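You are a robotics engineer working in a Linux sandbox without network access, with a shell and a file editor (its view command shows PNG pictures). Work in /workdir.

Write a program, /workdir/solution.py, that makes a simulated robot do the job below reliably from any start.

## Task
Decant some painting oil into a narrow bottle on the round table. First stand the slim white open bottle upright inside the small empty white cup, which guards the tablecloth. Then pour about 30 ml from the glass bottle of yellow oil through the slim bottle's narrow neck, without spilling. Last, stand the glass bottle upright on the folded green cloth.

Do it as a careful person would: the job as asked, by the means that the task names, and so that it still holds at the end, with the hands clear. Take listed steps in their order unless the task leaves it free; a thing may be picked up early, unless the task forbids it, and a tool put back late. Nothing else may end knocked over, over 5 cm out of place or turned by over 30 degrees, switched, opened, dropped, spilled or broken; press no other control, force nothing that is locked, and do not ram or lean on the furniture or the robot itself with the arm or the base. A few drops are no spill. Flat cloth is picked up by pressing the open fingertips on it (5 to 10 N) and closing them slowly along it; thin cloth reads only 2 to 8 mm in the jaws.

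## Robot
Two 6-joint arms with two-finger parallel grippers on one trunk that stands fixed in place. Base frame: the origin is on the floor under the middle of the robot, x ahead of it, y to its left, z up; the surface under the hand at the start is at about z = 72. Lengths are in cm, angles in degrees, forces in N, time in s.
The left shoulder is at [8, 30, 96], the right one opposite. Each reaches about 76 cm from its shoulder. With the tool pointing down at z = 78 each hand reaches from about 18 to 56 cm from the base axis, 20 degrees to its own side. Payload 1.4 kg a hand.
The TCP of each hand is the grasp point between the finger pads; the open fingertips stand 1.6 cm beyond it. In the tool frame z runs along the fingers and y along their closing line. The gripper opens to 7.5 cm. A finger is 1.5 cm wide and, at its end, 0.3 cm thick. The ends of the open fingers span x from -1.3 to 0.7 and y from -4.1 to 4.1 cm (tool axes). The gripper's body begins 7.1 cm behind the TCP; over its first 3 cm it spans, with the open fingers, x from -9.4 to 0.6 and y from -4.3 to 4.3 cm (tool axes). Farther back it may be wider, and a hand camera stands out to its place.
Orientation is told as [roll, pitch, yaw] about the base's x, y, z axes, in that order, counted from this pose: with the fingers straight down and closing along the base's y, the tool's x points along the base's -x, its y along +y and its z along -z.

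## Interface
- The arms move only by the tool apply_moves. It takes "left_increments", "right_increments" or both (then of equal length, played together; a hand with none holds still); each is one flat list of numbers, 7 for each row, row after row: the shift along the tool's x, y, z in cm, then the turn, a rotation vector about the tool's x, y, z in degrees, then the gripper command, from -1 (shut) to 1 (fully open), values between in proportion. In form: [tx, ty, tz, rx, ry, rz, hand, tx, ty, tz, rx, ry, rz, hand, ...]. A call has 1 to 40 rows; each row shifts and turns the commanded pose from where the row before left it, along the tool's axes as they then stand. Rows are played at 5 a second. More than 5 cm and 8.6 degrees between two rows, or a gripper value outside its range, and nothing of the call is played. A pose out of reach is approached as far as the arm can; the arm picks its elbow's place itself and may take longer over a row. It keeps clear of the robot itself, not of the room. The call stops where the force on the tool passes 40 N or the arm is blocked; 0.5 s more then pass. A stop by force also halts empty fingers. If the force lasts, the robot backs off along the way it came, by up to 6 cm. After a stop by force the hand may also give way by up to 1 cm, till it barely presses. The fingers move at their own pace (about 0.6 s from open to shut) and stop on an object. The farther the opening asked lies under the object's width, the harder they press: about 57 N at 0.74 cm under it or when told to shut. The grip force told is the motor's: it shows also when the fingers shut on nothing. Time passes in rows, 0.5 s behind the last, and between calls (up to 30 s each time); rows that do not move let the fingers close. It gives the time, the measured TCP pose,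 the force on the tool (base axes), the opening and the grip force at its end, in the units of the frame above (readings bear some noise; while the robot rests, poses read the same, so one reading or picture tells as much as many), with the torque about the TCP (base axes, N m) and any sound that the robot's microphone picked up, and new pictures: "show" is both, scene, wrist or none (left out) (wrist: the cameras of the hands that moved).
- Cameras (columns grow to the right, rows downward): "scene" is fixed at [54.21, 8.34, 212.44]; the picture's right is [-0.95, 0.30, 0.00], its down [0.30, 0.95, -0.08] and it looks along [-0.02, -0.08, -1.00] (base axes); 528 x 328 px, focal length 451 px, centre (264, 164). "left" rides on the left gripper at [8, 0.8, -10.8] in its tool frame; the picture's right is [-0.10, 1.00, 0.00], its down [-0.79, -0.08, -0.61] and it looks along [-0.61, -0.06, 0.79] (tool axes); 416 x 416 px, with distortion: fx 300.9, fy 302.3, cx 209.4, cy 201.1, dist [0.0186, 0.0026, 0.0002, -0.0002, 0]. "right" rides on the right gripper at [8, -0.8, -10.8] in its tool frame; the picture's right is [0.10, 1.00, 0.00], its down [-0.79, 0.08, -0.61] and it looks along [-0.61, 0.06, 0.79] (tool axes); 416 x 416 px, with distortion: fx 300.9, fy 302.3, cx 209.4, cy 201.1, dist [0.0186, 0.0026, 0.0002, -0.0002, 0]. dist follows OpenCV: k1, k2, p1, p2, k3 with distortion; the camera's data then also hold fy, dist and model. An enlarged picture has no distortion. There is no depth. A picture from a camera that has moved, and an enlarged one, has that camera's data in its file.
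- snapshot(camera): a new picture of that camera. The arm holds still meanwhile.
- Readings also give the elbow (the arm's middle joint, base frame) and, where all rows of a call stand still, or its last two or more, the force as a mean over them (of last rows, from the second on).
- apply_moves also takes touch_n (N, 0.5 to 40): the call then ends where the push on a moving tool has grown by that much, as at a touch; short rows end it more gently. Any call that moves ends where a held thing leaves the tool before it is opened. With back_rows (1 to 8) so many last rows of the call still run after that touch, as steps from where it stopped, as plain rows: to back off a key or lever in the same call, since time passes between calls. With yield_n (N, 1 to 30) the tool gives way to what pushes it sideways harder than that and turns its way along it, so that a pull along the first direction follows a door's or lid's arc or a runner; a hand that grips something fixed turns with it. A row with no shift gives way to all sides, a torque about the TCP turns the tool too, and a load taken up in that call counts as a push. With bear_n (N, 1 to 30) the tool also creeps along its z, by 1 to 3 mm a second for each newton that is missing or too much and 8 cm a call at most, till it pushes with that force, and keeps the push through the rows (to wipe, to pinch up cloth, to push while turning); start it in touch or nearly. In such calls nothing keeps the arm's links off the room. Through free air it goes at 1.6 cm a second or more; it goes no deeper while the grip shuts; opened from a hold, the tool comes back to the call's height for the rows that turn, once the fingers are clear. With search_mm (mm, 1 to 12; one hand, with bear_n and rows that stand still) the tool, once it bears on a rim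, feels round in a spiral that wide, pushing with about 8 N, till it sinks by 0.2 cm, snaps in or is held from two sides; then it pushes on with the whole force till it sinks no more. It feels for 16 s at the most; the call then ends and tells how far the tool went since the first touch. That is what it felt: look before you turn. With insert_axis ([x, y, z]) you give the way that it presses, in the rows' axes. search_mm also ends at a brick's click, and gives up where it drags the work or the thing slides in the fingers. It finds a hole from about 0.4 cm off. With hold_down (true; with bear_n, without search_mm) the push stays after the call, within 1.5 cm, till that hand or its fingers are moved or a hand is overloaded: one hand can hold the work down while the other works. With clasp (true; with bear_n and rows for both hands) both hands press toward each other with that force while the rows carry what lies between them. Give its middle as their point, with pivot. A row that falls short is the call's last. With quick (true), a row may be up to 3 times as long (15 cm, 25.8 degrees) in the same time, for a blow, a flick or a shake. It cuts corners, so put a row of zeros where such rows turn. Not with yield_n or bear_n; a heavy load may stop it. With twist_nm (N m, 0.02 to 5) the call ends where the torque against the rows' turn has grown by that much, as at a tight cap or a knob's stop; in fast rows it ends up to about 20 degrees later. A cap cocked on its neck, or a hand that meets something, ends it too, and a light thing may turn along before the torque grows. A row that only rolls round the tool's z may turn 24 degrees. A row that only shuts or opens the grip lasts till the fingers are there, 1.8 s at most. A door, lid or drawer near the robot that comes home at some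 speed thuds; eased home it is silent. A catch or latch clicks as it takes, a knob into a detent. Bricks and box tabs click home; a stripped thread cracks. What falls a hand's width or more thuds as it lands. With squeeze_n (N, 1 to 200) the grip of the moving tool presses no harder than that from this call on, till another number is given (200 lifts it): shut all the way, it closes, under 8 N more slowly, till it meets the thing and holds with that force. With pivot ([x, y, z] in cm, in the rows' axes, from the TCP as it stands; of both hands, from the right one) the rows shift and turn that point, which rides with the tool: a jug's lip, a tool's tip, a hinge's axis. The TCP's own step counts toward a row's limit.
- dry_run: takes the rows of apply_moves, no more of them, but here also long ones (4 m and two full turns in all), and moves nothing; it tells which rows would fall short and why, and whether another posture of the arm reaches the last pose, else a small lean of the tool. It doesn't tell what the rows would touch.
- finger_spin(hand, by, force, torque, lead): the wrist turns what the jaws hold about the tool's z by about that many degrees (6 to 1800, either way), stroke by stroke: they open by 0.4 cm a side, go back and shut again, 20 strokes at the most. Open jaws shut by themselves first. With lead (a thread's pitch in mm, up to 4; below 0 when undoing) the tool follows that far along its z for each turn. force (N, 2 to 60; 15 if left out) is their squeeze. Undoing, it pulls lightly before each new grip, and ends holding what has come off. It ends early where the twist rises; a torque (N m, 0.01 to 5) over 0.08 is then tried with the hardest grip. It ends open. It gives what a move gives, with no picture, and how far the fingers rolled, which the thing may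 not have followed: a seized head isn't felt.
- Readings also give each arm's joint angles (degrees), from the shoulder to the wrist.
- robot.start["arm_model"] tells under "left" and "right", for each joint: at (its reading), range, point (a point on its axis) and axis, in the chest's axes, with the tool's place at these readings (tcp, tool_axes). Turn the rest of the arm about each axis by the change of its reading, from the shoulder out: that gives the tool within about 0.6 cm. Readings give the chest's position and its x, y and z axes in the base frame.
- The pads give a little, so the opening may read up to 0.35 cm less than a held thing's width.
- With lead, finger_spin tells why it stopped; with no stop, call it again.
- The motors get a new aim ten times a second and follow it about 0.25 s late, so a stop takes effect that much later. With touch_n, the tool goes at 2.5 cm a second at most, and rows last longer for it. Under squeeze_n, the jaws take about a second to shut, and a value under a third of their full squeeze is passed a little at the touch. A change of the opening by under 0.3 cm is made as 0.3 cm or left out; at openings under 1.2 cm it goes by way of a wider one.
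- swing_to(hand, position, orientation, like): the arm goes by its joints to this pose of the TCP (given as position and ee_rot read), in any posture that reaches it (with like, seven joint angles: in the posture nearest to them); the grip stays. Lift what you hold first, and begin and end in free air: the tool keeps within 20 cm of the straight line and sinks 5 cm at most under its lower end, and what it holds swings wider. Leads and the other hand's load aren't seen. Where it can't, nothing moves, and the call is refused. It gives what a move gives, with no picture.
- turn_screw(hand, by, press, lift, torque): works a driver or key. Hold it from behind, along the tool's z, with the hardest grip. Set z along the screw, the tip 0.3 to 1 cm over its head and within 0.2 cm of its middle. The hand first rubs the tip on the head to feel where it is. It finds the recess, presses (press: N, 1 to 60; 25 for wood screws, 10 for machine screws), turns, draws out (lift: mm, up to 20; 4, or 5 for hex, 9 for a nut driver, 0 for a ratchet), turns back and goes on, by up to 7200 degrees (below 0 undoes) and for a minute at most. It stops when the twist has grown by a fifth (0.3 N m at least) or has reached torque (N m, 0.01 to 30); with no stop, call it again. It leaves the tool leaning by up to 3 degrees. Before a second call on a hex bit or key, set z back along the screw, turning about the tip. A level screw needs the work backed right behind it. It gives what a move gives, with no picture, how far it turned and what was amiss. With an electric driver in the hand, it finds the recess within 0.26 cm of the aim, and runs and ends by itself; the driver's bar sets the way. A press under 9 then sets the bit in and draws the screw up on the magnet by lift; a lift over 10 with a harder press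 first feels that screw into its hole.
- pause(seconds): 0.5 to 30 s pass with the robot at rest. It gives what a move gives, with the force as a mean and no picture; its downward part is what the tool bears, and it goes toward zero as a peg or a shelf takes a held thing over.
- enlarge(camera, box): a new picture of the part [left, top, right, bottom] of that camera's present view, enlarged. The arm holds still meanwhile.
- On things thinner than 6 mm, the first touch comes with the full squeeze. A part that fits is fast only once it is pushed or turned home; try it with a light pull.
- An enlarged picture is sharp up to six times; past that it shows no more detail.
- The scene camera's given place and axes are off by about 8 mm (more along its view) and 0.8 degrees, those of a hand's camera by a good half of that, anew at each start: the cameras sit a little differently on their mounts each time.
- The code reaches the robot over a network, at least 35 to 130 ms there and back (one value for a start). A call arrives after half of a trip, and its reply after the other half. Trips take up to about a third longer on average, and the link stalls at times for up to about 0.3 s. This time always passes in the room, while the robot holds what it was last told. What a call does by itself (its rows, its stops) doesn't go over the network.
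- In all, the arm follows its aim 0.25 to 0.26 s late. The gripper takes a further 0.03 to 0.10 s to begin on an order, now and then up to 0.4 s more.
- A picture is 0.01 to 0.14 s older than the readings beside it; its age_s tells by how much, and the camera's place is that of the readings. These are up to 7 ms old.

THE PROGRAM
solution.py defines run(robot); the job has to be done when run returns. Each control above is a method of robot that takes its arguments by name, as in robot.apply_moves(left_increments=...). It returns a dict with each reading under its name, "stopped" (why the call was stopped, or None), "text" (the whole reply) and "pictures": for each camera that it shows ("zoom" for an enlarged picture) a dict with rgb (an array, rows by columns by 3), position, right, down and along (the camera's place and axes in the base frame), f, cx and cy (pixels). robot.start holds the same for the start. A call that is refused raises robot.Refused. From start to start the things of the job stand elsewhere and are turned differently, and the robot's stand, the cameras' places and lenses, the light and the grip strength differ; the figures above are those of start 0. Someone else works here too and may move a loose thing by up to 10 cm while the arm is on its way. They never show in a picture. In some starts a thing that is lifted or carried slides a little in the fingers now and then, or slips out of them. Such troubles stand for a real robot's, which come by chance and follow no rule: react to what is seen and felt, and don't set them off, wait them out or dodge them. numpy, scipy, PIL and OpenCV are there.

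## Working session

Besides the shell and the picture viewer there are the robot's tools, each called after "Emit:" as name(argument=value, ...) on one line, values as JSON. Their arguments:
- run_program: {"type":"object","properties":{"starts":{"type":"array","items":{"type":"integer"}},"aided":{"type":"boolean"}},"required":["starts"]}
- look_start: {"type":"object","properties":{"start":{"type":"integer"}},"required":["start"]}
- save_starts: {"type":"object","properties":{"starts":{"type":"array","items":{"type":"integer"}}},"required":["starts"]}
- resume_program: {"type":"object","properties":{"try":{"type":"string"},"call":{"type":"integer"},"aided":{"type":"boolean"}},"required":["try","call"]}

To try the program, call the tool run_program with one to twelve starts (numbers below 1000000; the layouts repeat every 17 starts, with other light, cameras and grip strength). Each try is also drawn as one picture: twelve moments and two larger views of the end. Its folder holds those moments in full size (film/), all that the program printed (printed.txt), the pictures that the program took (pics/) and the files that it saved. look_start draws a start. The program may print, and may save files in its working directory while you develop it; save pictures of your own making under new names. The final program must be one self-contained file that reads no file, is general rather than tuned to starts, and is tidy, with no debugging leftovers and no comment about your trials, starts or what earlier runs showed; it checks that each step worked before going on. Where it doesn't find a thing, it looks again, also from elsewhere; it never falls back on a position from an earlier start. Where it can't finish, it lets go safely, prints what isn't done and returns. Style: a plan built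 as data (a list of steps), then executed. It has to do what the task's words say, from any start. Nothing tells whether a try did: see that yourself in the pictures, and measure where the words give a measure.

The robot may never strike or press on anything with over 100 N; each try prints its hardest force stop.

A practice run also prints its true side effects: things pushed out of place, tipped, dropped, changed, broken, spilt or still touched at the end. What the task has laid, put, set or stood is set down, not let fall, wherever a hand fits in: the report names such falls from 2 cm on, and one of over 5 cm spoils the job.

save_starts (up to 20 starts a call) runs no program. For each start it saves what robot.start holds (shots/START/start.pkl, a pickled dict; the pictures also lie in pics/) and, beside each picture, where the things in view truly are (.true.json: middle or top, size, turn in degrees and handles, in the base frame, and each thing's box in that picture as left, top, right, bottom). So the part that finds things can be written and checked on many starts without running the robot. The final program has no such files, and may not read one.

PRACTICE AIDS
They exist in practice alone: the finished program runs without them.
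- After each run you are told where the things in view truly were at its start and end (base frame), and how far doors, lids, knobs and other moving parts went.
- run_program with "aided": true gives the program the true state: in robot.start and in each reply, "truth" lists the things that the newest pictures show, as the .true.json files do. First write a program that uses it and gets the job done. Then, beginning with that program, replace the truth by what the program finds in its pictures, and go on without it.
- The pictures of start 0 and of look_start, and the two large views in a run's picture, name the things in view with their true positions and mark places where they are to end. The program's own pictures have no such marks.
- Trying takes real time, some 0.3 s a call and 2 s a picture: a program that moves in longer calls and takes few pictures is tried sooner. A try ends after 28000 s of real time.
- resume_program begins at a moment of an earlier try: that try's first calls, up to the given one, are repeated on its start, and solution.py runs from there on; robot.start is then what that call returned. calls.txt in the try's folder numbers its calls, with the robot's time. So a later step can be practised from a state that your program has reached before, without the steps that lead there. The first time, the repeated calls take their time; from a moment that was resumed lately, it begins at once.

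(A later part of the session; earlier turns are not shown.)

```bash
cd /workdir/dev; cat parts/a_geometry.py parts/b_things.py
```

```text
"""Stand the slim bottle in the cup, pour 30 ml of oil into it, stand the oil bottle on the cloth.

Lengths are in cm, angles in degrees and volumes in ml; places are in the robot's base frame.
"""
import math
from dataclasses import dataclass
from itertools import product
from typing import Callable, NamedTuple

import cv2
import numpy as np
from scipy import ndimage
from scipy.spatial.distance import cdist

X, Y, UP = np.eye(3)
TABLE = 72.0
DOSE = 30.0


class Trouble(Exception):
    """Something did not go as it should have."""


class OutOfReach(Trouble):
    """The arm has no posture for what is asked."""


# ---------------------------------------------------------------- geometry

def unit(v):
    return v / (np.linalg.norm(v, axis=-1, keepdims=True) + 1e-12)


def sin(angle):
    return math.sin(math.radians(angle))


def cos(angle):
    return math.cos(math.radians(angle))


def heading(angle):
    return np.array([cos(angle), sin(angle), 0.0])


def bearing(v):
    return math.degrees(math.atan2(v[1], v[0]))


def elevation(v):
    return math.degrees(math.atan2(v[2], math.hypot(v[0], v[1])))


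def apart(a, b):
    """Level distance between places."""
    return np.hypot(a[..., 0] - b[0], a[..., 1] - b[1])


def turn(vector):
    return cv2.Rodrigues(np.radians(np.asarray(vector, float)))[0]


def turn_vector(matrix):
    return np.degrees(cv2.Rodrigues(matrix)[0].ravel())


def ramp(value, low, high):
    return np.clip((value - low) / (high - low), 0, 1)


class Pose:
    """A place p with axes R. A thing's pose has its origin at the foot and z along its axis."""

    def __init__(self, p=(0, 0, 0), R=np.eye(3)):
        self.p, self.R = np.asarray(p, float), R

    def __matmul__(self, other):
        if isinstance(other, Pose):
            return Pose(self @ other.p, self.R @ other.R)
        return self.p + other @ self.R.T

    def inverse(self):
        return Pose(-self.p @ self.R, self.R.T)

    def moved(self, shift):
        return Pose(self.p + shift, self.R)

    def turned(self, vector, pivot):
        R = turn(vector)
        return Pose(pivot + R @ (self.p - pivot), R @ self.R)

    def at(self, height):
        return self.p + height * self.R[:, 2]

    @property
    def tilt(self):
        return math.degrees(math.acos(np.clip(self.R[2, 2], -1, 1)))

    def path_to(self, other, stride, swing):
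        """Poses on the straight way to another one, at most stride cm and swing degrees apart."""
        shift, vector = other.p - self.p, turn_vector(self.R.T @ other.R)
        n = int(max(np.linalg.norm(shift) / stride, np.linalg.norm(vector) / swing)) + 1
        return [Pose(self.p + shift * k / n, self.R @ turn(vector * k / n)) for k in range(1, n + 1)]


def hand_axes(yaw, pitch, roll=0.0):
    """Tool axes with the fingers raised by pitch from straight down, toward the heading yaw."""
    return turn(yaw * UP) @ turn(-pitch * Y) @ turn(roll * X) @ np.diag([-1.0, 1.0, -1.0])


# ---------------------------------------------------------------- shapes

class Side(NamedTuple):
    """The two flanks of a cone's section, from radius r0 at height h0 to r1 at h1."""
    r0: float
    h0: float
    r1: float
    h1: float
    weight: float = 1.0

    def trace(self, eye):
        n = max(2, round((self.h1 - self.h0) / 0.45))
        share = np.tile((np.arange(n) + 0.5) / n, 2)
        r, h = self.r0 + share * (self.r1 - self.r0), self.h0 + share * (self.h1 - self.h0)
        slope = (self.r1 - self.r0) / (self.h1 - self.h0)
        graze = (r + slope * (eye[:, 2:] - h)) / (np.hypot(eye[:, :1], eye[:, 1:2]) + 1e-6)
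        angle = np.arctan2(eye[:, 1:2], eye[:, :1]) + np.repeat([1, -1], n) * np.arccos(np.clip(graze, -1, 1))
        radial = np.stack([np.cos(angle), np.sin(angle), 0 * angle], -1)
        points = r[:, None] * radial + h[:, None] * UP
        along = (UP + slope * radial) * (self.h1 - self.h0) / n
        return points, along, radial - slope * UP, self.weight * (np.abs(graze) < 1)


class Ring(NamedTuple):
    """A circle: the 'top' or 'foot' edge of a solid, the 'upper' or 'lower' edge of a band,
    the edge of a 'hole', or a 'flat' circle."""
    r: float
    h: float
    kind: str
    weight: float = 1.0

    def trace(self, eye):
        n = 36
        angle = np.arange(n) * 2 * np.pi / n
        radial = np.stack([np.cos(angle), np.sin(angle), 0 * angle], -1)
        facing = eye @ radial.T > self.r
        rise = np.repeat((eye[:, 2:] - self.h) / (np.hypot(eye[:, :1], eye[:, 1:2]) + 1e-6), n, 1)
        seen, outward = {
            "top": (facing != (rise > 0), radial + UP),
            "foot": (facing == (rise > 0), radial - UP),
            "upper": (facing, UP),
            "lower": (facing, -UP),
            "hole": (rise > 0.3, -radial),
            "flat": (rise > 0, radial),
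        }[self.kind]
        along = np.cross(UP, radial) * 2 * np.pi * self.r / n
        spread = np.zeros((len(eye), n, 1))
        return spread + self.r * radial + self.h * UP, spread + along, spread + outward, self.weight * seen


class Crease(NamedTuple):
    """A straight edge, with a direction that leads out of the body."""
    start: tuple
    end: tuple
    outward: tuple

    def trace(self, eye):
        n = 12
        along = np.subtract(self.end, self.start) / n
        spread = np.zeros((len(eye), n, 1))
        points = spread + self.start + (np.arange(n)[:, None] + 0.5) * along
        return points, spread + along, spread + self.outward, np.ones((len(eye), n))


class Shape(NamedTuple):
    """Edges, and the profile (radius, height) of the body that may lie before or behind them."""
    edges: tuple
    profile: tuple = ()

    def outline(self, eye):
        """For eyes in the thing's own frame: points on the edges, their outward normals square
        to the line of sight, and the visible length of edge that each point stands for."""
        traces = []
        for edge in self.edges:
            points, along, outward, weight = edge.trace(eye)
            across = np.cross(unit(points - eye[:, None]), along)
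            normals = unit(across) * np.sign(np.sum(across * outward, -1, keepdims=True))
            length = weight * np.linalg.norm(across, axis=-1)
            if self.profile and getattr(edge, "kind", "") != "hole":
                length = length * self._misses_body(eye[:, None], points + 0.1 * normals - eye[:, None])
            traces.append((points, normals, length))
        return (np.concatenate(part, 1) for part in zip(*traces))

    def _misses_body(self, eye, rays):
        radii, heights = zip(*self.profile)
        nearest = -np.sum(eye[..., :2] * rays[..., :2], -1) / (np.sum(rays[..., :2] ** 2, -1) + 1e-9)
        clear = True
        for share in [nearest] + [(h - eye[..., 2]) / (rays[..., 2] + 1e-9) for h in heights]:
            x, y, h = np.moveaxis(eye + share[..., None] * rays, -1, 0)
            clear = clear & (np.hypot(x, y) > np.interp(h.round(4), heights, radii, left=-1, right=-1))
        return clear


class Cue(NamedTuple):
    """A colour map is high at depths inside a shape's outline and lower, by full, at beyond outside it."""
    colour: str
    shape: Shape
    depths: tuple
    beyond: float = None
    full: float = 1.0


# ---------------------------------------------------------------- the things

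@dataclass(frozen=True, eq=False)
class Thing:
    """A round thing: cues to search it by, the score that counts as found, and a shape to measure it by."""
    name: str
    radius: float
    height: float
    cues: tuple
    enough: float
    shape: Shape = None


SLIM_HEIGHT, OIL_HEIGHT, COLLAR_HEIGHT, CUP_FLOOR = 15.0, 14.3, 12.1, 0.4
SLIM_PROFILE = ((1.42, 0.05), (1.47, 7.5), (1.47, 10.0), (1.47, 12.0), (1.06, 13.0), (1.06, SLIM_HEIGHT))
SLIM_HOLE = (Ring(0.93, SLIM_HEIGHT, "hole"),)
SLIM_UPPER = (Side(1.5, 7.5, 1.48, 12.0), Ring(1.47, 12.0, "top"), Side(1.47, 12.0, 1.06, 13.0),
              Side(1.06, 13.0, 1.06, SLIM_HEIGHT), Ring(1.06, SLIM_HEIGHT, "top"))
SLIM_WHOLE = (Ring(1.42, 0.05, "foot"), Side(1.48, 0.2, 1.5, 7.5)) + SLIM_UPPER
CUP_SHAPE = Shape((Ring(2.85, 0.05, "foot"), Side(2.9, 0.2, 3.65, 7.0), Ring(3.65, 7.0, "top")),
                  ((2.85, 0.05), (3.65, 7.0)))
COLLAR_EDGE = (Ring(1.48, 11.85, "foot"), Ring(1.48, 12.35, "top", 0.5))
COLLAR_BAND = (Ring(1.48, 11.85, "lower"), Ring(1.28, 12.35, "upper"))
LABEL = (Ring(2.9, 1.6, "lower", 0.4), Side(2.9, 1.6, 2.9, 7.4, 0.4), Ring(2.9, 7.4, "upper", 0.4))
OIL_BODY = Shape((Ring(2.75, 0.4, "foot"), Side(2.85, 0.4, 2.85, 7.6), Ring(2.8, 7.6, "top")),
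                 ((2.75, 0.4), (2.8, 7.6)))

SLIM = Thing("slim bottle", 1.5, SLIM_HEIGHT,
             (Cue("white", Shape(SLIM_WHOLE, SLIM_PROFILE), (0.5,), 0.6),
              Cue("light", Shape(SLIM_HOLE), (0.15,), 0.6, 0.06)),
             0.5, Shape(SLIM_WHOLE + SLIM_HOLE, SLIM_PROFILE))
NECK = Thing("slim bottle's neck", 1.5, SLIM_HEIGHT,
             (Cue("white", Shape(SLIM_UPPER, SLIM_PROFILE), (0.4,), 0.4),
              Cue("light", Shape(SLIM_HOLE), (0.08,), 0.3, 0.1)),
             0.2, Shape(SLIM_UPPER + SLIM_HOLE, SLIM_PROFILE))
CUP = Thing("cup", 3.7, 7.0, (Cue("white", CUP_SHAPE, (0.4, 0.8, 2.0), 0.6),), 0.5, CUP_SHAPE)
OIL = Thing("oil bottle", 2.9, OIL_HEIGHT,
            (Cue("solid", OIL_BODY, (0.6,), 0.7),
             Cue("oil", Shape((Ring(2.0, 7.5, "top"), Ring(2.0, 7.5, "foot"))), (0.0,), None, 0.5),
             Cue("light", Shape(COLLAR_EDGE), (0.12,), 0.4, 0.2)),
            0.3, Shape(COLLAR_EDGE + COLLAR_BAND[1:] + LABEL))
COLLAR = Thing("oil bottle's collar", 2.9, OIL_HEIGHT,
               (Cue("plain", Shape(COLLAR_BAND), (0.12,), 0.0),), 0.2, Shape(COLLAR_EDGE + COLLAR_BAND[1:]))
CLOTH = Thing("green cloth", 11.0, 2.1,
              (Cue("green", Shape(tuple(Ring(r, 2.1, "flat") for r in (4, 7.5, 9))), (0.0,)),), 0.35)
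FINGERS = Shape(tuple(edge for s in (1, -1) for edge in (
    Crease((0.7, 4.09 * s, 0.0), (0.7, 5.25 * s, -3.5), (0, s, 0)),
    Crease((-1.3, 3.75 * s, 0.6), (-4.7, 4.09 * s, -2.0), (0, -s, 0)))))
```

```bash
cd /workdir/dev; cat parts/c_vision.py
```

```text
# ---------------------------------------------------------------- pictures

class Sighting(NamedTuple):
    """seen is the pose as the camera has it; place is the foot's position with the camera's lean
    taken out; quality is the share of the outline that lies on edges."""
    seen: Pose
    place: np.ndarray
    quality: float


class View:
    """A picture with its camera and the colour maps that things are told by."""

    def __init__(self, picture, correction=Pose()):
        self.eye = correction @ np.array(picture["position"], float)
        self.axes = np.array([picture["right"], picture["down"], picture["along"]], float) @ correction.R.T
        self.focal = np.array([picture["f"], picture.get("fy", picture["f"])])
        self.centre = np.array([picture["cx"], picture["cy"]]) - 0.5
        self.bulge = picture.get("dist", (0.0,))[0]
        rgb = cv2.GaussianBlur(np.asarray(picture["rgb"], np.float32), (0, 0), 0.7) + 6
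        r, g, b = cv2.split(rgb)
        self.size = np.array(r.shape[::-1])
        low, high = np.minimum(np.minimum(r, g), b), np.maximum(np.maximum(r, g), b)
        cyan = (g + b - 2 * r) / (g + b + 2 * r)
        tablecloth = (cyan > 0.17) & (b > g)
        tint, shade = ((np.median(cyan[tablecloth]), np.median(r[tablecloth])) if tablecloth.mean() > 0.02
                       else (0.3, 60.0))
        solid = 1 - ramp(cyan / tint, 0.4, 0.7)
        white = ramp(low / shade, 1.05, 1.55) * ramp(low / high, 0.55, 0.7) * solid
        light = np.sqrt(low / 255)
        rough = ndimage.gaussian_gradient_magnitude(light, 1.0)
        self.maps = {
            "light": light,
            "dark": 1 - np.sqrt(high / 255),
            "solid": solid,
            "white": white,
            "plain": ramp(low / high, 0.65, 0.8) * ramp(low, 60, 90) * (1 - ramp(rough, 0.004, 0.02)),
            "oil": ramp((g - b) / (g + b), -0.06, 0.02) * (1 - white) * solid,
            "amber": (r - b) / (r + b + 20),
            "green": ramp((g - np.maximum(r, b)) / g, 0.1, 0.22),
        }

    def project(self, points):
        local = (points - self.eye) @ self.axes.T
        xy = local[..., :2] / np.maximum(local[..., 2:], 0.1)
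        return self.centre + self.focal * xy * (1 + self.bulge * np.sum(xy * xy, -1, keepdims=True))

    def frame(self, point, half):
        """The box of pixels that shows half cm around a place."""
        size = round(2 * half * self.focal[0] / np.linalg.norm(point - self.eye))
        corner = np.clip(np.round(self.project(point) - size / 2), 0, self.size - size)
        return [int(v) for v in (*corner, *(corner + size))]

    def sample(self, image, points):
        """The image's values at these places; nan outside the picture."""
        uv = self.project(points)
        return ndimage.map_coordinates(image, [uv[..., 1], uv[..., 0]], order=1, cval=np.nan)

    def match(self, thing, feet, R=np.eye(3)):
        """How well (0 to 1) the thing would explain the picture with its foot at each of these places."""
        cell = np.linalg.norm(self.eye - feet.mean(0)) / 25
        eyes, index = np.unique(np.round((self.eye - feet) @ R / cell), axis=0, return_inverse=True)
        scores = np.ones(len(feet))
        for cue in thing.cues:
            live = scores >= 0.3 * scores.max()
            outline = tuple(cue.shape.outline(cell * eyes))
            points, normals, length = (part[:, outline[2].any(0)][index[live]] for part in outline)
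            points, normals = feet[live, None] + points @ R.T, normals @ R.T
            value = np.mean([self.sample(self.maps[cue.colour], points - d * normals) for d in cue.depths], 0)
            if cue.beyond is not None:
                value -= self.sample(self.maps[cue.colour], points + cue.beyond * normals)
            whole, shown = length.sum(1), np.sum(length * np.isfinite(value), 1)
            mean = np.nansum(length * value, 1) / np.maximum(shown, 0.7 * whole + 1e-6)
            scores[live] *= np.where(whole > 0, np.clip(mean / cue.full, 0.1, 1), 1)
            scores[~live] = 0
        return scores

    def locate(self, thing, expected, pivot, spread, *axes):
        """Search for a thing on a grid around its expected pose, then measure it."""
        shifts = grid(np.zeros(3), *axes)
        scores = self.match(thing, expected.p + shifts, expected.R)
        reach = 1.5 * max(step for _, _, step in axes)
        sighting = self.fit(thing.shape, expected, pivot, spread, reach, shifts[scores.argmax()])
        if scores.max() < 0.5 * thing.enough or sighting.quality < 0.45:
            raise Trouble(f"the {thing.name} is not where it was expected")
        return sighting

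    def fit(self, shape, expected, pivot, spread, reach, shift=0.0, colour="light"):
        """Pull an outline onto the picture's edges. The pose may shift from the expected one
        and lean about pivot; spread holds the likely size of each (x, y, z, lean)."""
        axis = np.concatenate([np.zeros(3), expected.R[:, 2]])
        prior = np.diag(np.array([*spread, spread[3], spread[3]], float) ** -2) + 1e4 * np.outer(axis, axis)
        state = np.concatenate([np.zeros(3) + shift, np.zeros(3)])
        pixel = np.linalg.norm(expected.at(10) - self.eye) / self.focal[0]
        fine = max(0.06, 1.5 * pixel)
        for span in np.geomspace(max(reach, 2 * fine), 2 * fine, 6):
            pose = expected.moved(state[:3]).turned(state[3:], pivot)
            points, normals, length = (a[0] for a in shape.outline((pose.inverse() @ self.eye)[None]))
            points, normals = pose @ points, normals @ pose.R.T
            image = cv2.GaussianBlur(self.maps[colour], (0, 0), max(0.5, span / pixel / 10))
            gaps, strength = self._nearest_edges(image, points, normals, span)
            shown = np.sum(length * np.isfinite(gaps))
            gaps = np.nan_to_num(gaps)
            slopes = np.hstack([normals, np.radians(np.cross(points - pivot, normals))])
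            change = np.zeros(6)
            for _ in range(6):
                agree = 1 / (1 + ((gaps - slopes @ change) / (0.3 * span)) ** 2) ** 2
                weighted = slopes.T * length * strength * agree / (0.5 * fine) ** 2
                change = np.linalg.solve(weighted @ slopes + prior, weighted @ gaps - prior @ state)
            state += change
        close = np.abs(gaps - slopes @ change) < fine
        quality = np.sum(length * strength * close) / max(shown, 0.4 * length.sum(), 1e-6)
        return Sighting(expected.moved(state[:3]).turned(state[3:], pivot), expected.p + state[:3], quality)

    def _nearest_edges(self, image, points, normals, span):
        """Along each normal: how far off the image falls most steeply, and how clearly (0 to 1)."""
        steps = np.linspace(-1.25, 1.25, 31) * span
        values = self.sample(image, points[:, None] + steps[:, None] * normals[:, None])
        fall = np.nan_to_num(values[:, :-4] - values[:, 4:])
        fall = np.maximum(fall, -0.35 * fall)
        steps, rows = steps[2:-2], np.arange(len(points))
        peak = (fall[:, 1:-1] >= fall[:, :-2]) & (fall[:, 1:-1] > fall[:, 2:])
        merit = peak * np.sqrt(fall[:, 1:-1]) * np.exp(-0.5 * (steps[1:-1] / (0.8 * span)) ** 2)
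        k = merit.argmax(1) + 1
        before, top, after = fall[rows, k - 1], fall[rows, k], fall[rows, k + 1]
        nudge = np.clip(0.5 * (after - before) / (2 * top - before - after + 1e-9), -0.5, 0.5)
        gaps = np.where(np.isfinite(values).all(1), steps[k] + nudge * (steps[1] - steps[0]), np.nan)
        return gaps, ramp(top, 0.008, 0.04) * (merit.max(1) > 0) * np.isfinite(gaps)


def grid(centre, *axes):
    """Places around centre; each axis is (direction, half width, step)."""
    places = np.array(centre, float)[None]
    for direction, half, step in axes:
        n = round(half / step)
        places = (places[:, None] + np.arange(-n, n + 1)[:, None] * step * direction).reshape(-1, 3)
    return places


def box(half, half_up, step):
    """The axes of a grid that lies square to the table."""
    return (X, half, step), (Y, half, step), (UP, half_up, step)
```

```bash
cd /workdir/dev; cat parts/d_arm.py
```

```text
# ---------------------------------------------------------------- the arms

OPEN, SHUT = 1.0, -1.0
CAMERA_SLANT = 37.7     # the hand camera looks this far across the fingers' direction


def hand_spheres(half_opening):
    """Rows of x, y, z and radius in the tool frame that cover the gripper and its camera."""
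    finger = ((-0.3, 0.2, 1, 0.9), (-1.2, 0.6, -1.3, 1.4), (-0.8, 1.3, -4.5, 1.7), (-4, 1, -3.5, 1.6),
              (-8.2, 1.4, -6, 1.7), (-4.5, 1.4, -6, 1.7), (-0.8, 1.4, -6, 1.7))
    return np.array([(x, s * (half_opening + y), z, r) for x, y, z, r in finger for s in (1, -1)]
                    + [(x, y, -8, 1.7) for x, y in product((-0.9, -4.5, -8), (-2.9, 0, 2.9))]
                    + [(-4.9, 0, -11, 3.1), (-4.9, 0, -14.5, 3.1), (1, 0, -12.5, 1), (4.5, 0, -12.5, 1),
                       (9.2, 0, -12.4, 2)])


class Arm:
    """An arm with its hand camera. Its moves allow for the joints' give and friction."""

    LOW = np.array([-140, -88, 2, -88, -88, -118.0])
    HIGH = np.array([140, 118, 175, 88, 88, 118.0])
    STIFFNESS = np.array([80, 80, 80, 10, 10, 10.0])                # N m per radian
    FRICTION = np.array([0.17, 0.65, 0.42, 0.43, 0.23, 0.22])       # as the lag that it causes
    FRICTION_PER_KG = np.array([0.45, 1.4, 0.2, 0.9, 0.25, 0.1])

    def __init__(self, robot, side):
        self.robot, self.side = robot, side
        model, chest = robot.start["arm_model"][side], robot.start["chest position"]
        points, last_axis = np.add(model["point"], chest), np.array(model["axis"][6])
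        wrist = points[6] + last_axis * ((points[5] - points[6]) @ last_axis)
        links = np.array([points[3] - points[1], points[4] - points[3], wrist - points[4]])
        self.base = np.array([points[0, 0], points[0, 1], points[1, 2]])
        self.offset = apart(points[0], points[1])
        self.lengths = np.linalg.norm(links, axis=1)
        self.crook = 90 - elevation(links[1]) - model["at"][1] - model["at"][3]
        self.wrist = np.array(model["tool_axes"]) @ (wrist - chest - model["tcp"])
        self.bend = Pose()                  # from the tool as read to the tool as its camera finds it
        self.trim = np.zeros((2, 6))        # learnt corrections for joints that turn back, and forth
        self.grip, self.held, self.grasp, self.mass = OPEN, None, None, 0.0
        self._read(robot.start)
        self.command, self.aim = self.reading, self.joints(self.reading)
        picture = robot.start["pictures"][side]
        fingers = View(picture).fit(FINGERS, self.pose, self.pose.p, (0.3,) * 4, 0.8, colour="dark")
        self.mount = Pose((self.pose.p - fingers.place) @ self.pose.R * (fingers.quality > 0.7))
        self.lens = self.mount @ (self.pose.inverse() @ np.array(picture["position"]))

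    @property
    def pose(self):
        return self.reading @ self.bend

    @property
    def load(self):
        """The pose of what the hand holds."""
        return self.pose @ self.grasp

    def chain(self, q):
        """The places of the shoulder, the elbow and the two wrist joints, and the tool's pose as read."""
        out = heading(q[0])
        across = np.array([-out[1], out[0], 0.0])
        slopes = np.radians(np.cumsum(q[1:4]) + [0, self.crook, 0])[:, None]
        links = np.sin(slopes) * out + np.cos(slopes) * UP
        points = np.cumsum([self.base + self.offset * out, *(self.lengths[:, None] * links)], 0)
        x = np.cos(slopes[2]) * out - np.sin(slopes[2]) * UP
        R = np.stack([x, across, links[2]], 1) @ turn(-q[4] * X) @ turn(q[5] * UP)
        return points, Pose(points[3] - R @ self.wrist, R)

    def pose_at(self, q):
        return self.chain(q)[1] @ self.bend

    def joints(self, pose):
        """The joint angles for a pose; for one out of reach, the elbow's falls below its range."""
        pose = pose @ self.bend.inverse()
        wrist = pose @ self.wrist - self.base
        out = heading(bearing(wrist))
        x, y, z = np.array([out, [-out[1], out[0], 0.0], UP]) @ pose.R
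        slope = math.degrees(math.atan2(x[2], z[2])) % 360
        upper, fore, hand = self.lengths
        far, high = wrist @ out - self.offset - hand * sin(slope), wrist[2] - hand * cos(slope)
        fold = math.degrees(math.acos(np.clip((far ** 2 + high ** 2 - upper ** 2 - fore ** 2) / (2 * upper * fore), -1, 1)))
        shoulder = math.degrees(math.atan2(far, high) - math.atan2(fore * sin(fold), upper + fore * cos(fold)))
        elbow = fold - self.crook if fold > 0 else -20
        return np.array([bearing(wrist), shoulder, elbow, slope - shoulder - elbow,
                         math.degrees(math.asin(np.clip(y[2], -1, 1))), math.degrees(math.atan2(y[0], y[1]))])

    def slack(self, q):
        """How far, as an angle, the joints are from their limits and the elbow from straight."""
        return min((q - self.LOW).min(), (self.HIGH - q).min(), 0.5 * (q[2] + self.crook - 12))

    def spheres(self, q):
        """Rows of x, y, z and radius that cover the arm and what it holds."""
        points, pose = self.chain(q)
        pose = pose @ self.bend
        hand = hand_spheres(self.opening / 2)
        limbs = [points[i] + (points[i + 1] - points[i]) * k / 4 for i in (0, 1) for k in range(1, 5)] + [points[3]]
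        rows = [np.column_stack([pose @ hand[:, :3], hand[:, 3]]), [(*p, 4.0) for p in limbs]]
        if self.held:
            r, load = self.held.radius, pose @ self.grasp
            rows.append([(*load.at(h), r) for h in np.linspace(r / 2, self.held.height - r, 7)])
        return np.vstack(rows)

    def aiming(self, eye, target, dip):
        """The pose that puts the camera at eye, with the target dip degrees below its axis."""
        R = hand_axes(bearing(target - eye), elevation(target - eye) + dip + 90 - CAMERA_SLANT)
        return Pose(eye - R @ self.lens, R)

    def view(self, frame=None):
        """A new picture from the hand's camera, or of a part of it enlarged."""
        if frame is None:
            picture = self.robot.snapshot(camera=self.side)["pictures"][self.side]
        else:
            picture = self.robot.enlarge(camera=self.side, box=frame)["pictures"]["zoom"]
        return View(picture, self.pose @ self.mount @ self.reading.inverse())

    def level_by(self, upright):
        """Take the lean that the camera finds in an upright thing to be the hand's own."""
        self.bend = Pose(R=self.reading.R.T @ upright.R.T @ self.pose.R)

    def line(self, goal, stride=1.2, swing=3.0, learn=True):
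        path = [self.joints(pose) for pose in self.pose_at(self.aim).path_to(goal, stride, swing)]
        if min(map(self.slack, path)) < -4:
            raise Trouble(f"the {self.side} hand's way is out of reach")
        self.follow(path, learn)

    def follow(self, path, learn=True):
        """Pass through these joint angles, leading each joint by what sag and friction take from it."""
        last, way, commands = self.joints(self.pose), np.zeros(6), []
        for q in path:
            moving = np.abs(q - last) > 0.05
            way, last = np.where(moving, np.sign(q - last), way), np.where(moving, q, last)
            commands.append(self._lead(q, way))
        self.aim = path[-1]
        self._play(commands + [commands[-1], self._lead(self.aim, 0 * way)])
        if learn:
            miss = np.clip(self.aim - self.joints(self.pose), -1, 1) * (way != 0)
            self.trim = np.clip(self.trim + miss * np.where([way < 0, way > 0], 0.6, 0.3), -1.5, 1.5)

    def close_on(self, thing, pose, squeeze, mass):
        self.grip = SHUT
        self._play([self.command] * 7, squeeze_n=squeeze)
        if abs(self.opening - 2 * thing.radius) > 0.5:
            self.release()
            raise Trouble(f"the fingers missed the {thing.name}")
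        self.held, self.mass = thing, mass
        self.hold_at(pose)

    def hold_at(self, pose):
        """Note where the held thing is, its x axis turned toward the hand."""
        grasp = self.pose.inverse() @ pose
        axis = unit(grasp.R[:, 2] * [1, 0, 1])
        toward = unit(axis * axis[2] - UP)
        self.grasp = Pose(grasp.at(10) - 10 * axis, np.stack([toward, np.cross(axis, toward), axis], 1))

    def lower(self, drop):
        """Go down by about drop, and on in small steps until the held thing rests on something."""
        start = self.pose_at(self.aim)
        self.line(start.moved((1.2 - drop) * UP))
        for beyond in np.arange(-0.8, 4.0, 0.4):
            self.line(start.moved(-(drop + beyond) * UP), 0.2, learn=False)
            if self.pose.p[2] - self.pose_at(self.aim).p[2] > 0.6:
                self.mass = 0.0
                self.follow([self.joints(self.pose)] * 3, learn=False)
                return
        raise Trouble(f"the {self.held.name} did not come to rest")

    def release(self):
        self.grip, self.held, self.mass = OPEN, None, 0.0
        self._play([self.command] * 5)

    def _lead(self, q, way):
        q = q + np.select([way < 0, way > 0], self.trim, self.trim.mean(0))
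        q = q + way * (self.FRICTION + self.mass * self.FRICTION_PER_KG)
        if self.mass:
            centre = self.bend @ self.grasp.at(0.4 * self.held.height)
            rise = np.array([(self.chain(q + d)[1] @ centre - self.chain(q - d)[1] @ centre)[2] for d in np.eye(6) / 2])
            q = q + np.degrees(9.81 * self.mass * np.degrees(rise) / 100 / self.STIFFNESS)
        return self.chain(np.clip(q, self.LOW + 0.3, self.HIGH - 0.3))[1]

    def _play(self, commands, **options):
        rows = []
        for command in commands:
            for pose in self.command.path_to(command, 4.8, 8.3):
                step, self.command = self.command.inverse() @ pose, pose
                rows.append([*step.p, *turn_vector(step.R), self.grip])
        for first in range(0, len(rows), 40):
            increments = [float(value) for row in rows[first:first + 40] for value in row]
            reply = self.robot.apply_moves(**{f"{self.side}_increments": increments}, show="none", **options)
            self._read(reply)
            lost = self.held and self.opening < self.held.radius * 0.7
            if reply["stopped"] or lost or "out of reach" in reply["text"]:
                self.command, self.aim = self.reading, self.joints(self.pose)
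                raise Trouble(reply["stopped"] or f"the {self.side} hand did not get there")

    def _read(self, reply):
        roll, pitch, yaw = reply[f"{self.side}_ee_rot"]
        self.reading = Pose(reply[f"{self.side}_position"], hand_axes(yaw, -pitch, roll))
        self.opening = reply[f"{self.side}_opening"]
```

```bash
cd /workdir/dev; cat parts/e_table.py
```

```text
# ---------------------------------------------------------------- the table: finding things and ways

class Table:
    """Knows where things stand, and moves the arms among them."""

    CENTRE = np.array([55.0, 2.0, TABLE])

    def __init__(self, robot):
        self.robot = robot
        self.arms = self.left, self.right = Arm(robot, "left"), Arm(robot, "right")
        self.places = {}
        self.doubts = []        # places where a close look did not confirm a thing

    def find(self, *things):
        """Search the whole table for these things, from one view after another."""
        missing, feet = list(things), grid(self.CENTRE, (X, 27, 0.5), (Y, 38, 0.5))
        for view in self._overviews():
            for thing in tuple(missing):
                scores = view.match(thing, feet)
                for other, place in self.places.items():
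                    if other is not thing and CLOTH not in (thing, other):
                        scores[apart(feet, place) < 4.5] = 0
                for doubted, place in self.doubts:
                    scores[apart(feet, place) < 4.5] *= 0.85 if doubted is thing else 1
                if scores.max() > thing.enough:
                    self.places[thing] = feet[scores.argmax()]
                    missing.remove(thing)
            if not missing:
                return
        raise Trouble(f"the {missing[0].name} is not to be seen")

    def _overviews(self):
        yield self.scene()
        free = [arm for arm in self.arms if not arm.held]
        for arm in free:
            self.park(arm)
        yield self.scene()
        for arm in free:
            self.take_viewpoint(arm, self.CENTRE, 48, 50, dip=8)
            view = arm.view()
            self.park(arm)
            yield view

    def scene(self):
        return View(self.robot.snapshot(camera="scene")["pictures"]["scene"])

    def sight(self, arm, thing, half, lean=3.0, view=None):
        """Measure a standing thing with a hand's camera, half cm around where it is thought to be."""
        view, step = view or arm.view(), min(0.5, half / 6)
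        expected = Pose(self.places[thing])
        try:
            sighting = view.locate(thing, expected, arm.pose.p, (half, half, 0.8, lean), *box(half, min(half, 2.5), step))
        except Trouble:
            self.doubts.append((thing, expected.p))
            raise
        self.places[thing] = sighting.place
        return sighting

    def inspect(self, arm, thing, rise=35):
        """Take a close look at a thing, which may have been moved; returns where it stands."""
        for _ in range(3):
            before = self.places[thing]
            self.take_viewpoint(arm, before + 8 * UP, 31, rise, dip=10, subject=(thing,))
            view = arm.view()
            try:
                sighting = self.sight(arm, thing, 4.5, view=view)
            except Trouble:
                sighting = self.sight(arm, thing, 13, view=view)
            if apart(sighting.place, before) < 4.5:
                break
        arm.level_by(sighting.seen)
        return sighting.place

    def room(self, arm, spheres, spare=()):
        """The least distance from these spheres to the table, the things not spared and the other arm."""
        centres, radii = spheres[:, :3], spheres[:, 3]
        gaps = [centres[:, 2] - TABLE]
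        for thing, place in self.places.items():
            if thing not in spare and thing is not CLOTH:
                out, over = apart(centres, place) - thing.radius, centres[:, 2] - TABLE - thing.height
                gaps.append(np.where(out > 0, np.hypot(out, np.maximum(over, 0)), np.maximum(out, over)))
        other = self.left if arm is self.right else self.right
        body = other.spheres(other.aim)
        gaps.append((cdist(centres, body[:, :3]) - body[:, 3]).min(1) - 1.5)
        return (np.min(gaps, 0) - radii).min()

    def choose(self, arm, options, purpose, spare=()):
        """Of options (penalty, poses, result), the result whose poses leave the arm most slack and room."""
        ranked = []
        for penalty, poses, result in options:
            joints = [arm.joints(pose) for pose in poses]
            slack = min(map(arm.slack, joints))
            if slack > 0:
                ranked.append((min(slack, 12) / 12 - penalty, joints, result))
        best, choice = -math.inf, None
        for worth, joints, result in sorted(ranked, key=lambda entry: -entry[0]):
            if worth > best:
                room = min(self.room(arm, arm.spheres(q), spare) for q in joints)
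                if room > 0.2 and worth - max(0, 1 - room / 3) * 2 > best:
                    best, choice = worth - max(0, 1 - room / 3) * 2, result
        if choice is None:
            raise OutOfReach(f"the {arm.side} hand cannot get into place to {purpose}")
        return choice

    def take_viewpoint(self, arm, target, distance, rise, dip, subject=()):
        """Bring a camera to look at target from about this distance and angle above it."""
        def options():
            home = bearing(arm.base - target)
            for swerve, farther, higher in product(range(-40, 41, 10), (0, 4, -3, 8, 14), (0, 10, 20, -7)):
                way = cos(rise + higher) * heading(home + swerve) + sin(rise + higher) * UP
                line = np.array([(*(target + d * way), 4.0) for d in range(9, 24, 3)])
                hidden = max(0.0, -self.room(arm, line, subject))
                pose = arm.aiming(target + (distance + farther) * way, target, dip)
                yield abs(swerve) / 200 + abs(farther) / 25 + abs(higher) / 40 + hidden / 3, [pose], pose

        self.travel(arm, self.choose(arm, options(), "look"))

    def park(self, arm):
        self.travel(arm, Pose(arm.base * [0, 1.1, 0] + [31, 0, TABLE + 27], hand_axes(0, 0)))

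    def travel(self, arm, goal):
        """Go to a pose by the way, direct or raised or drawn in, that keeps best clear of everything."""
        def detours(pose):
            inward = heading(bearing(arm.base - pose.p))
            shifts = (7 * UP, 14 * UP, 10 * inward, 9 * inward + 9 * UP, -10 * pose.R[:, 2])
            joints = [arm.joints(pose.moved(shift)) for shift in shifts]
            return [[]] + [[q] for q in joints if arm.slack(q) > 0]

        def cost(route):
            samples = joint_path(route, 4.0)
            rooms = np.array([self.room(arm, arm.spheres(q)) for q in samples])
            tipped = sum((arm.pose_at(q) @ arm.grasp).tilt > steepest for q in samples) if arm.held else 0
            return np.sum(np.maximum(5 - rooms, 0) ** 3) + 200 * tipped + 0.5 * len(samples), rooms

        end = arm.joints(goal)
        steepest = arm.held and max(45, arm.load.tilt, (goal @ arm.grasp).tilt) + 2
        routes = [[arm.aim, *first, *last, end] for first, last in product(detours(arm.pose_at(arm.aim)), detours(goal))]
        if np.abs(end - arm.aim).max() < 0.5:
            return
        route = routes[0] if cost(routes[0])[0] < 30 else min(routes, key=lambda r: cost(r)[0])
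        rooms = cost(route)[1]
        if rooms.min() < min(0, rooms[0], rooms[-1]) - 0.3:
            raise Trouble(f"the {arm.side} hand finds no free way")
        arm.follow(joint_path(route, 2.0 if arm.held else 3.5, eased=True))


def joint_path(route, step, eased=False):
    """Joint angles along a route, about step degrees apart; eased, it starts and ends slowly."""
    marks = np.cumsum([0] + [np.max(np.abs(b - a) * [1, 1, 1, 0.7, 0.7, 0.5]) for a, b in zip(route, route[1:])])
    shares = np.linspace(0, 1, int(marks[-1] / step * (1.4 if eased else 1)) + 3)
    if eased:
        shares = (1 - np.cos(np.pi * shares)) / 2
    return np.transpose([np.interp(shares * marks[-1], marks, joint) for joint in np.transpose(route)])
```

```bash
cd /workdir/dev; cat parts/f_pour.py
```

```text
# ---------------------------------------------------------------- pouring

BORE_HEIGHTS = np.arange(0.375, OIL_HEIGHT, 0.05)
BORE_RADII = np.interp(BORE_HEIGHTS, (8.55, 10.02, 11.87), (2.74, 2.47, 1.14))


def volume_below(tilt, level):
    """The oil in the tilted bottle when its surface lies level cm above the collar's middle."""
    depth = np.clip((level - (BORE_HEIGHTS - COLLAR_HEIGHT) * cos(tilt)) / sin(tilt) / BORE_RADII, -1, 1)
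    return 0.05 * np.sum(BORE_RADII ** 2 * (np.pi - np.arccos(depth) + depth * np.sqrt(1 - depth ** 2)))


def brim(tilt):
    """The level at which oil reaches the lip."""
    return (OIL_HEIGHT - COLLAR_HEIGHT) * cos(tilt) - BORE_RADII[-1] * sin(tilt)


def tilt_for(volume, head):
    """The tilt at which this much oil stands head cm above the lip."""
    tilts = np.arange(110, 30, -2.0)
    return float(np.interp(volume, [volume_below(t, brim(t) + head) for t in tilts], tilts))


def lip_of(bottle):
    axis = bottle.R[:, 2]
    return bottle.at(OIL_HEIGHT) + 1.2 * unit(axis * axis[2] - UP)


class Pour:
    """The oil bottle over the slim one. The pouring hand's camera keeps the lip over the mouth;
    the other hand's camera reads the oil's level on the bottle's shoulder."""

    GAP, SHORT = 1.2, 0.3       # the lip's place: above the mouth, and short of its middle
    HEAD = 0.55                 # oil this high above the lip runs in a thin stream

    def __init__(self, table, arm, watcher):
        self.table, self.arm, self.watcher = table, arm, watcher
        self.mouth = table.places[SLIM] + SLIM_HEIGHT * UP
        self.course, self.twist, self.first_tilt = table.choose(arm, self._stances(), "pour", spare=(SLIM,))
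        self.tilt, self.rise = self.first_tilt, 4.5
        self.full = self.skew = self.collar_offset = None
        self.poured = 0.0

    def _stances(self):
        for course, twist, first in product(range(110, 200, 5), range(-5, 36, 5), (52, 58, 64)):
            poses = [self._hand_pose(course, twist, tilt, rise) for tilt, rise in ((first, 4.5), (70, 2), (90, 1))]
            yield abs(twist - 5) / 80 + abs(course - 150) / 150 + (first - 52) / 40, poses, (course, twist, first)

    def _hand_pose(self, course, twist, tilt, rise):
        """The bottle's top points toward the heading course, the hand beside it and raised by twist."""
        bottle = Pose(R=turn(course * UP) @ turn(tilt * Y) @ turn((90 + twist) * UP))
        lip = self.mouth + (self.GAP + rise) * UP - self.SHORT * heading(course)
        return bottle.moved(lip - lip_of(bottle)) @ self.arm.grasp.inverse()

    def post_watcher(self):
        """Set the other hand's camera a little below the oil's surface, looking at the bottle's shoulder."""
        def options():
            pouring = self.arm.spheres(self.arm.joints(self._hand_pose(self.course, self.twist, 80, 0)))
            for angle, distance in product(range(25, 71, 5), (26, 28, 30, 33)):
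                pose = self.watcher.aiming(self.mouth + distance * heading(self.course - angle), self.mouth, -5)
                body = self.watcher.spheres(self.watcher.joints(pose))
                gap = (cdist(body[:, :3], pouring[:, :3]) - body[:, 3:] - pouring[:, 3]).min()
                yield abs(angle - 50) / 40 + abs(distance - 28) / 20 + max(0, 7 - gap) / 2, [pose], pose

        self.table.travel(self.watcher, self.table.choose(self.watcher, options(), "watch"))
        self.overview = self.watcher.view()

    def approach(self):
        self.table.travel(self.arm, self._hand_pose(self.course, self.twist, self.tilt, self.rise))
        self.aim(3.0)

    def tip(self, tilt, rise=0.0, swing=1.5):
        """Turn the bottle about its lip, which ends rise cm above its pouring place."""
        n = int(max(abs(tilt - self.tilt) / swing, abs(rise - self.rise) / 0.5)) + 1
        steps = np.linspace((self.tilt, self.rise), (tilt, rise), n + 1)[1:]
        self.tilt, self.rise = tilt, rise
        self.arm.follow([self.arm.joints(self._hand_pose(self.course, self.twist, *step)) for step in steps])

    def aim(self, half=0.6):
        """Find collar and mouth anew; returns how far, sideways, the lip is from its place."""
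        view = self.arm.view()
        track_collar(self.arm, view)
        expected = Pose(self.mouth - SLIM_HEIGHT * UP)
        neck = view.locate(NECK, expected, self.mouth, (half, half, half, 3), *box(half, half, max(0.15, half / 12)))
        self.mouth = neck.seen.at(SLIM_HEIGHT)
        return apart(lip_of(self.arm.load), self.mouth - self.SHORT * heading(self.course))

    def gauge(self):
        """The bottle's tilt as read, and the oil's level."""
        first = self.collar_offset is None
        expected = self.arm.load.moved(self.table.places[SLIM] + SLIM_HEIGHT * UP - self.mouth if first else self.collar_offset)
        view = self.watcher.view(self.overview.frame(expected.at(10.5), 5.5))
        half = 1.8 if first else 0.6
        bottle = view.locate(COLLAR, expected, expected.at(COLLAR_HEIGHT), (0.3, 0.3, 0.5, 1),
                             (view.axes[0], half, 0.06), (view.axes[1], half, 0.06)).seen
        self.collar_offset = bottle.at(COLLAR_HEIGHT) - self.arm.load.at(COLLAR_HEIGHT)
        return self.arm.load.tilt, oil_level(view, bottle)

    def calibrate(self):
        """Tilt on until the oil nears the lip. Its volume is the same at each tilt, which tells
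        both the volume and the skew between the tilt as read and the true one."""
        marks = []
        for _ in range(12):
            marks.append(self.gauge())
            self.full, self.skew = fit_volume(marks)
            last = tilt_for(self.full, -0.15) - self.skew
            if self.tilt > last - 1:
                return
            tilt = min(self.tilt + 5, last)
            self.tip(tilt, 0.15 * (last - tilt))
            self.aim(1.0)
        raise Trouble("the oil's level makes no sense")

    def measure(self):
        tilt, level = self.gauge()
        self.poured = self.full - volume_below(tilt + self.skew, level)

    def centre(self):
        for _ in range(6):
            if self.aim() < 0.2:
                return
            self.tip(self.tilt)

    def run(self, dose):
        """Let a thin stream run, tilt back to measure at rest, and top up if need be."""
        rest = self.tilt
        steepest = tilt_for(self.full - dose, self.HEAD) - self.skew
        for _ in range(4):
            self.centre()
            for _ in range(30):
                wanted = tilt_for(self.full - self.poured, self.HEAD) - self.skew
                self.tip(min(wanted, steepest, self.tilt + 2))
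                if self.aim() > 0.6:
                    break
                self.measure()
                if self.poured > dose - 2:
                    break
            self.tip(rest, swing=2.5)
            self.arm.robot.pause(seconds=2)
            self.measure()
            if self.poured > dose - 4:
                return

    def withdraw(self):
        self.tip(self.first_tilt, 4.5, swing=2.5)


def track_collar(arm, view):
    """Follow the oil bottle as it slides in the fingers, by its collar."""
    seen = view.locate(COLLAR, arm.load, arm.pose.p, (0.5, 0.5, 0.5, 0.5), *box(0.6, 0.6, 0.15)).seen
    if np.linalg.norm(seen.at(COLLAR_HEIGHT) - arm.load.at(COLLAR_HEIGHT)) > 0.12:
        arm.hold_at(seen)


def oil_level(view, bottle):
    """The height over the collar's middle at which the amber ends on the near side of the shoulder."""
    axis = bottle.R[:, 2]
    side, up = unit(np.cross(UP, axis)), unit(UP - axis * axis[2])
    side *= np.sign(side @ (view.eye - bottle.p))
    shoulder = (BORE_HEIGHTS > 7.8) & (BORE_HEIGHTS < 11.5)
    h, r, levels = BORE_HEIGHTS[shoulder], BORE_RADII[shoulder], np.arange(-4.5, 0.6, 0.01)
    high = (levels[:, None] - (h - COLLAR_HEIGHT) * axis[2]) / up[2]
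    wide = np.sqrt(np.maximum(r ** 2 - high ** 2, 0))
    line = bottle.p + h[:, None] * axis + high[..., None] * up + wide[..., None] * side
    step = sum(view.sample(view.maps["amber"], line - d * UP) - view.sample(view.maps["amber"], line + d * UP)
               for d in (0.03, 0.08, 0.15))
    scores = np.nansum(step * (wide > 0.3), 1)
    return levels[scores.argmax()]


def fit_volume(marks):
    """The volume and the skew of the tilt that agree best with these pairs of tilt and level."""
    fits = []
    for skew in np.arange(-8, 8.1, 0.25):
        volumes = np.array([volume_below(tilt + skew, level) for tilt, level in marks])
        volume = np.median(volumes[-3:])
        fits.append((np.sum(np.log1p(((volumes - volume) / 2.5) ** 2)) * 2 + (skew / 3) ** 2, volume, skew))
    return min(fits)[1:]
```

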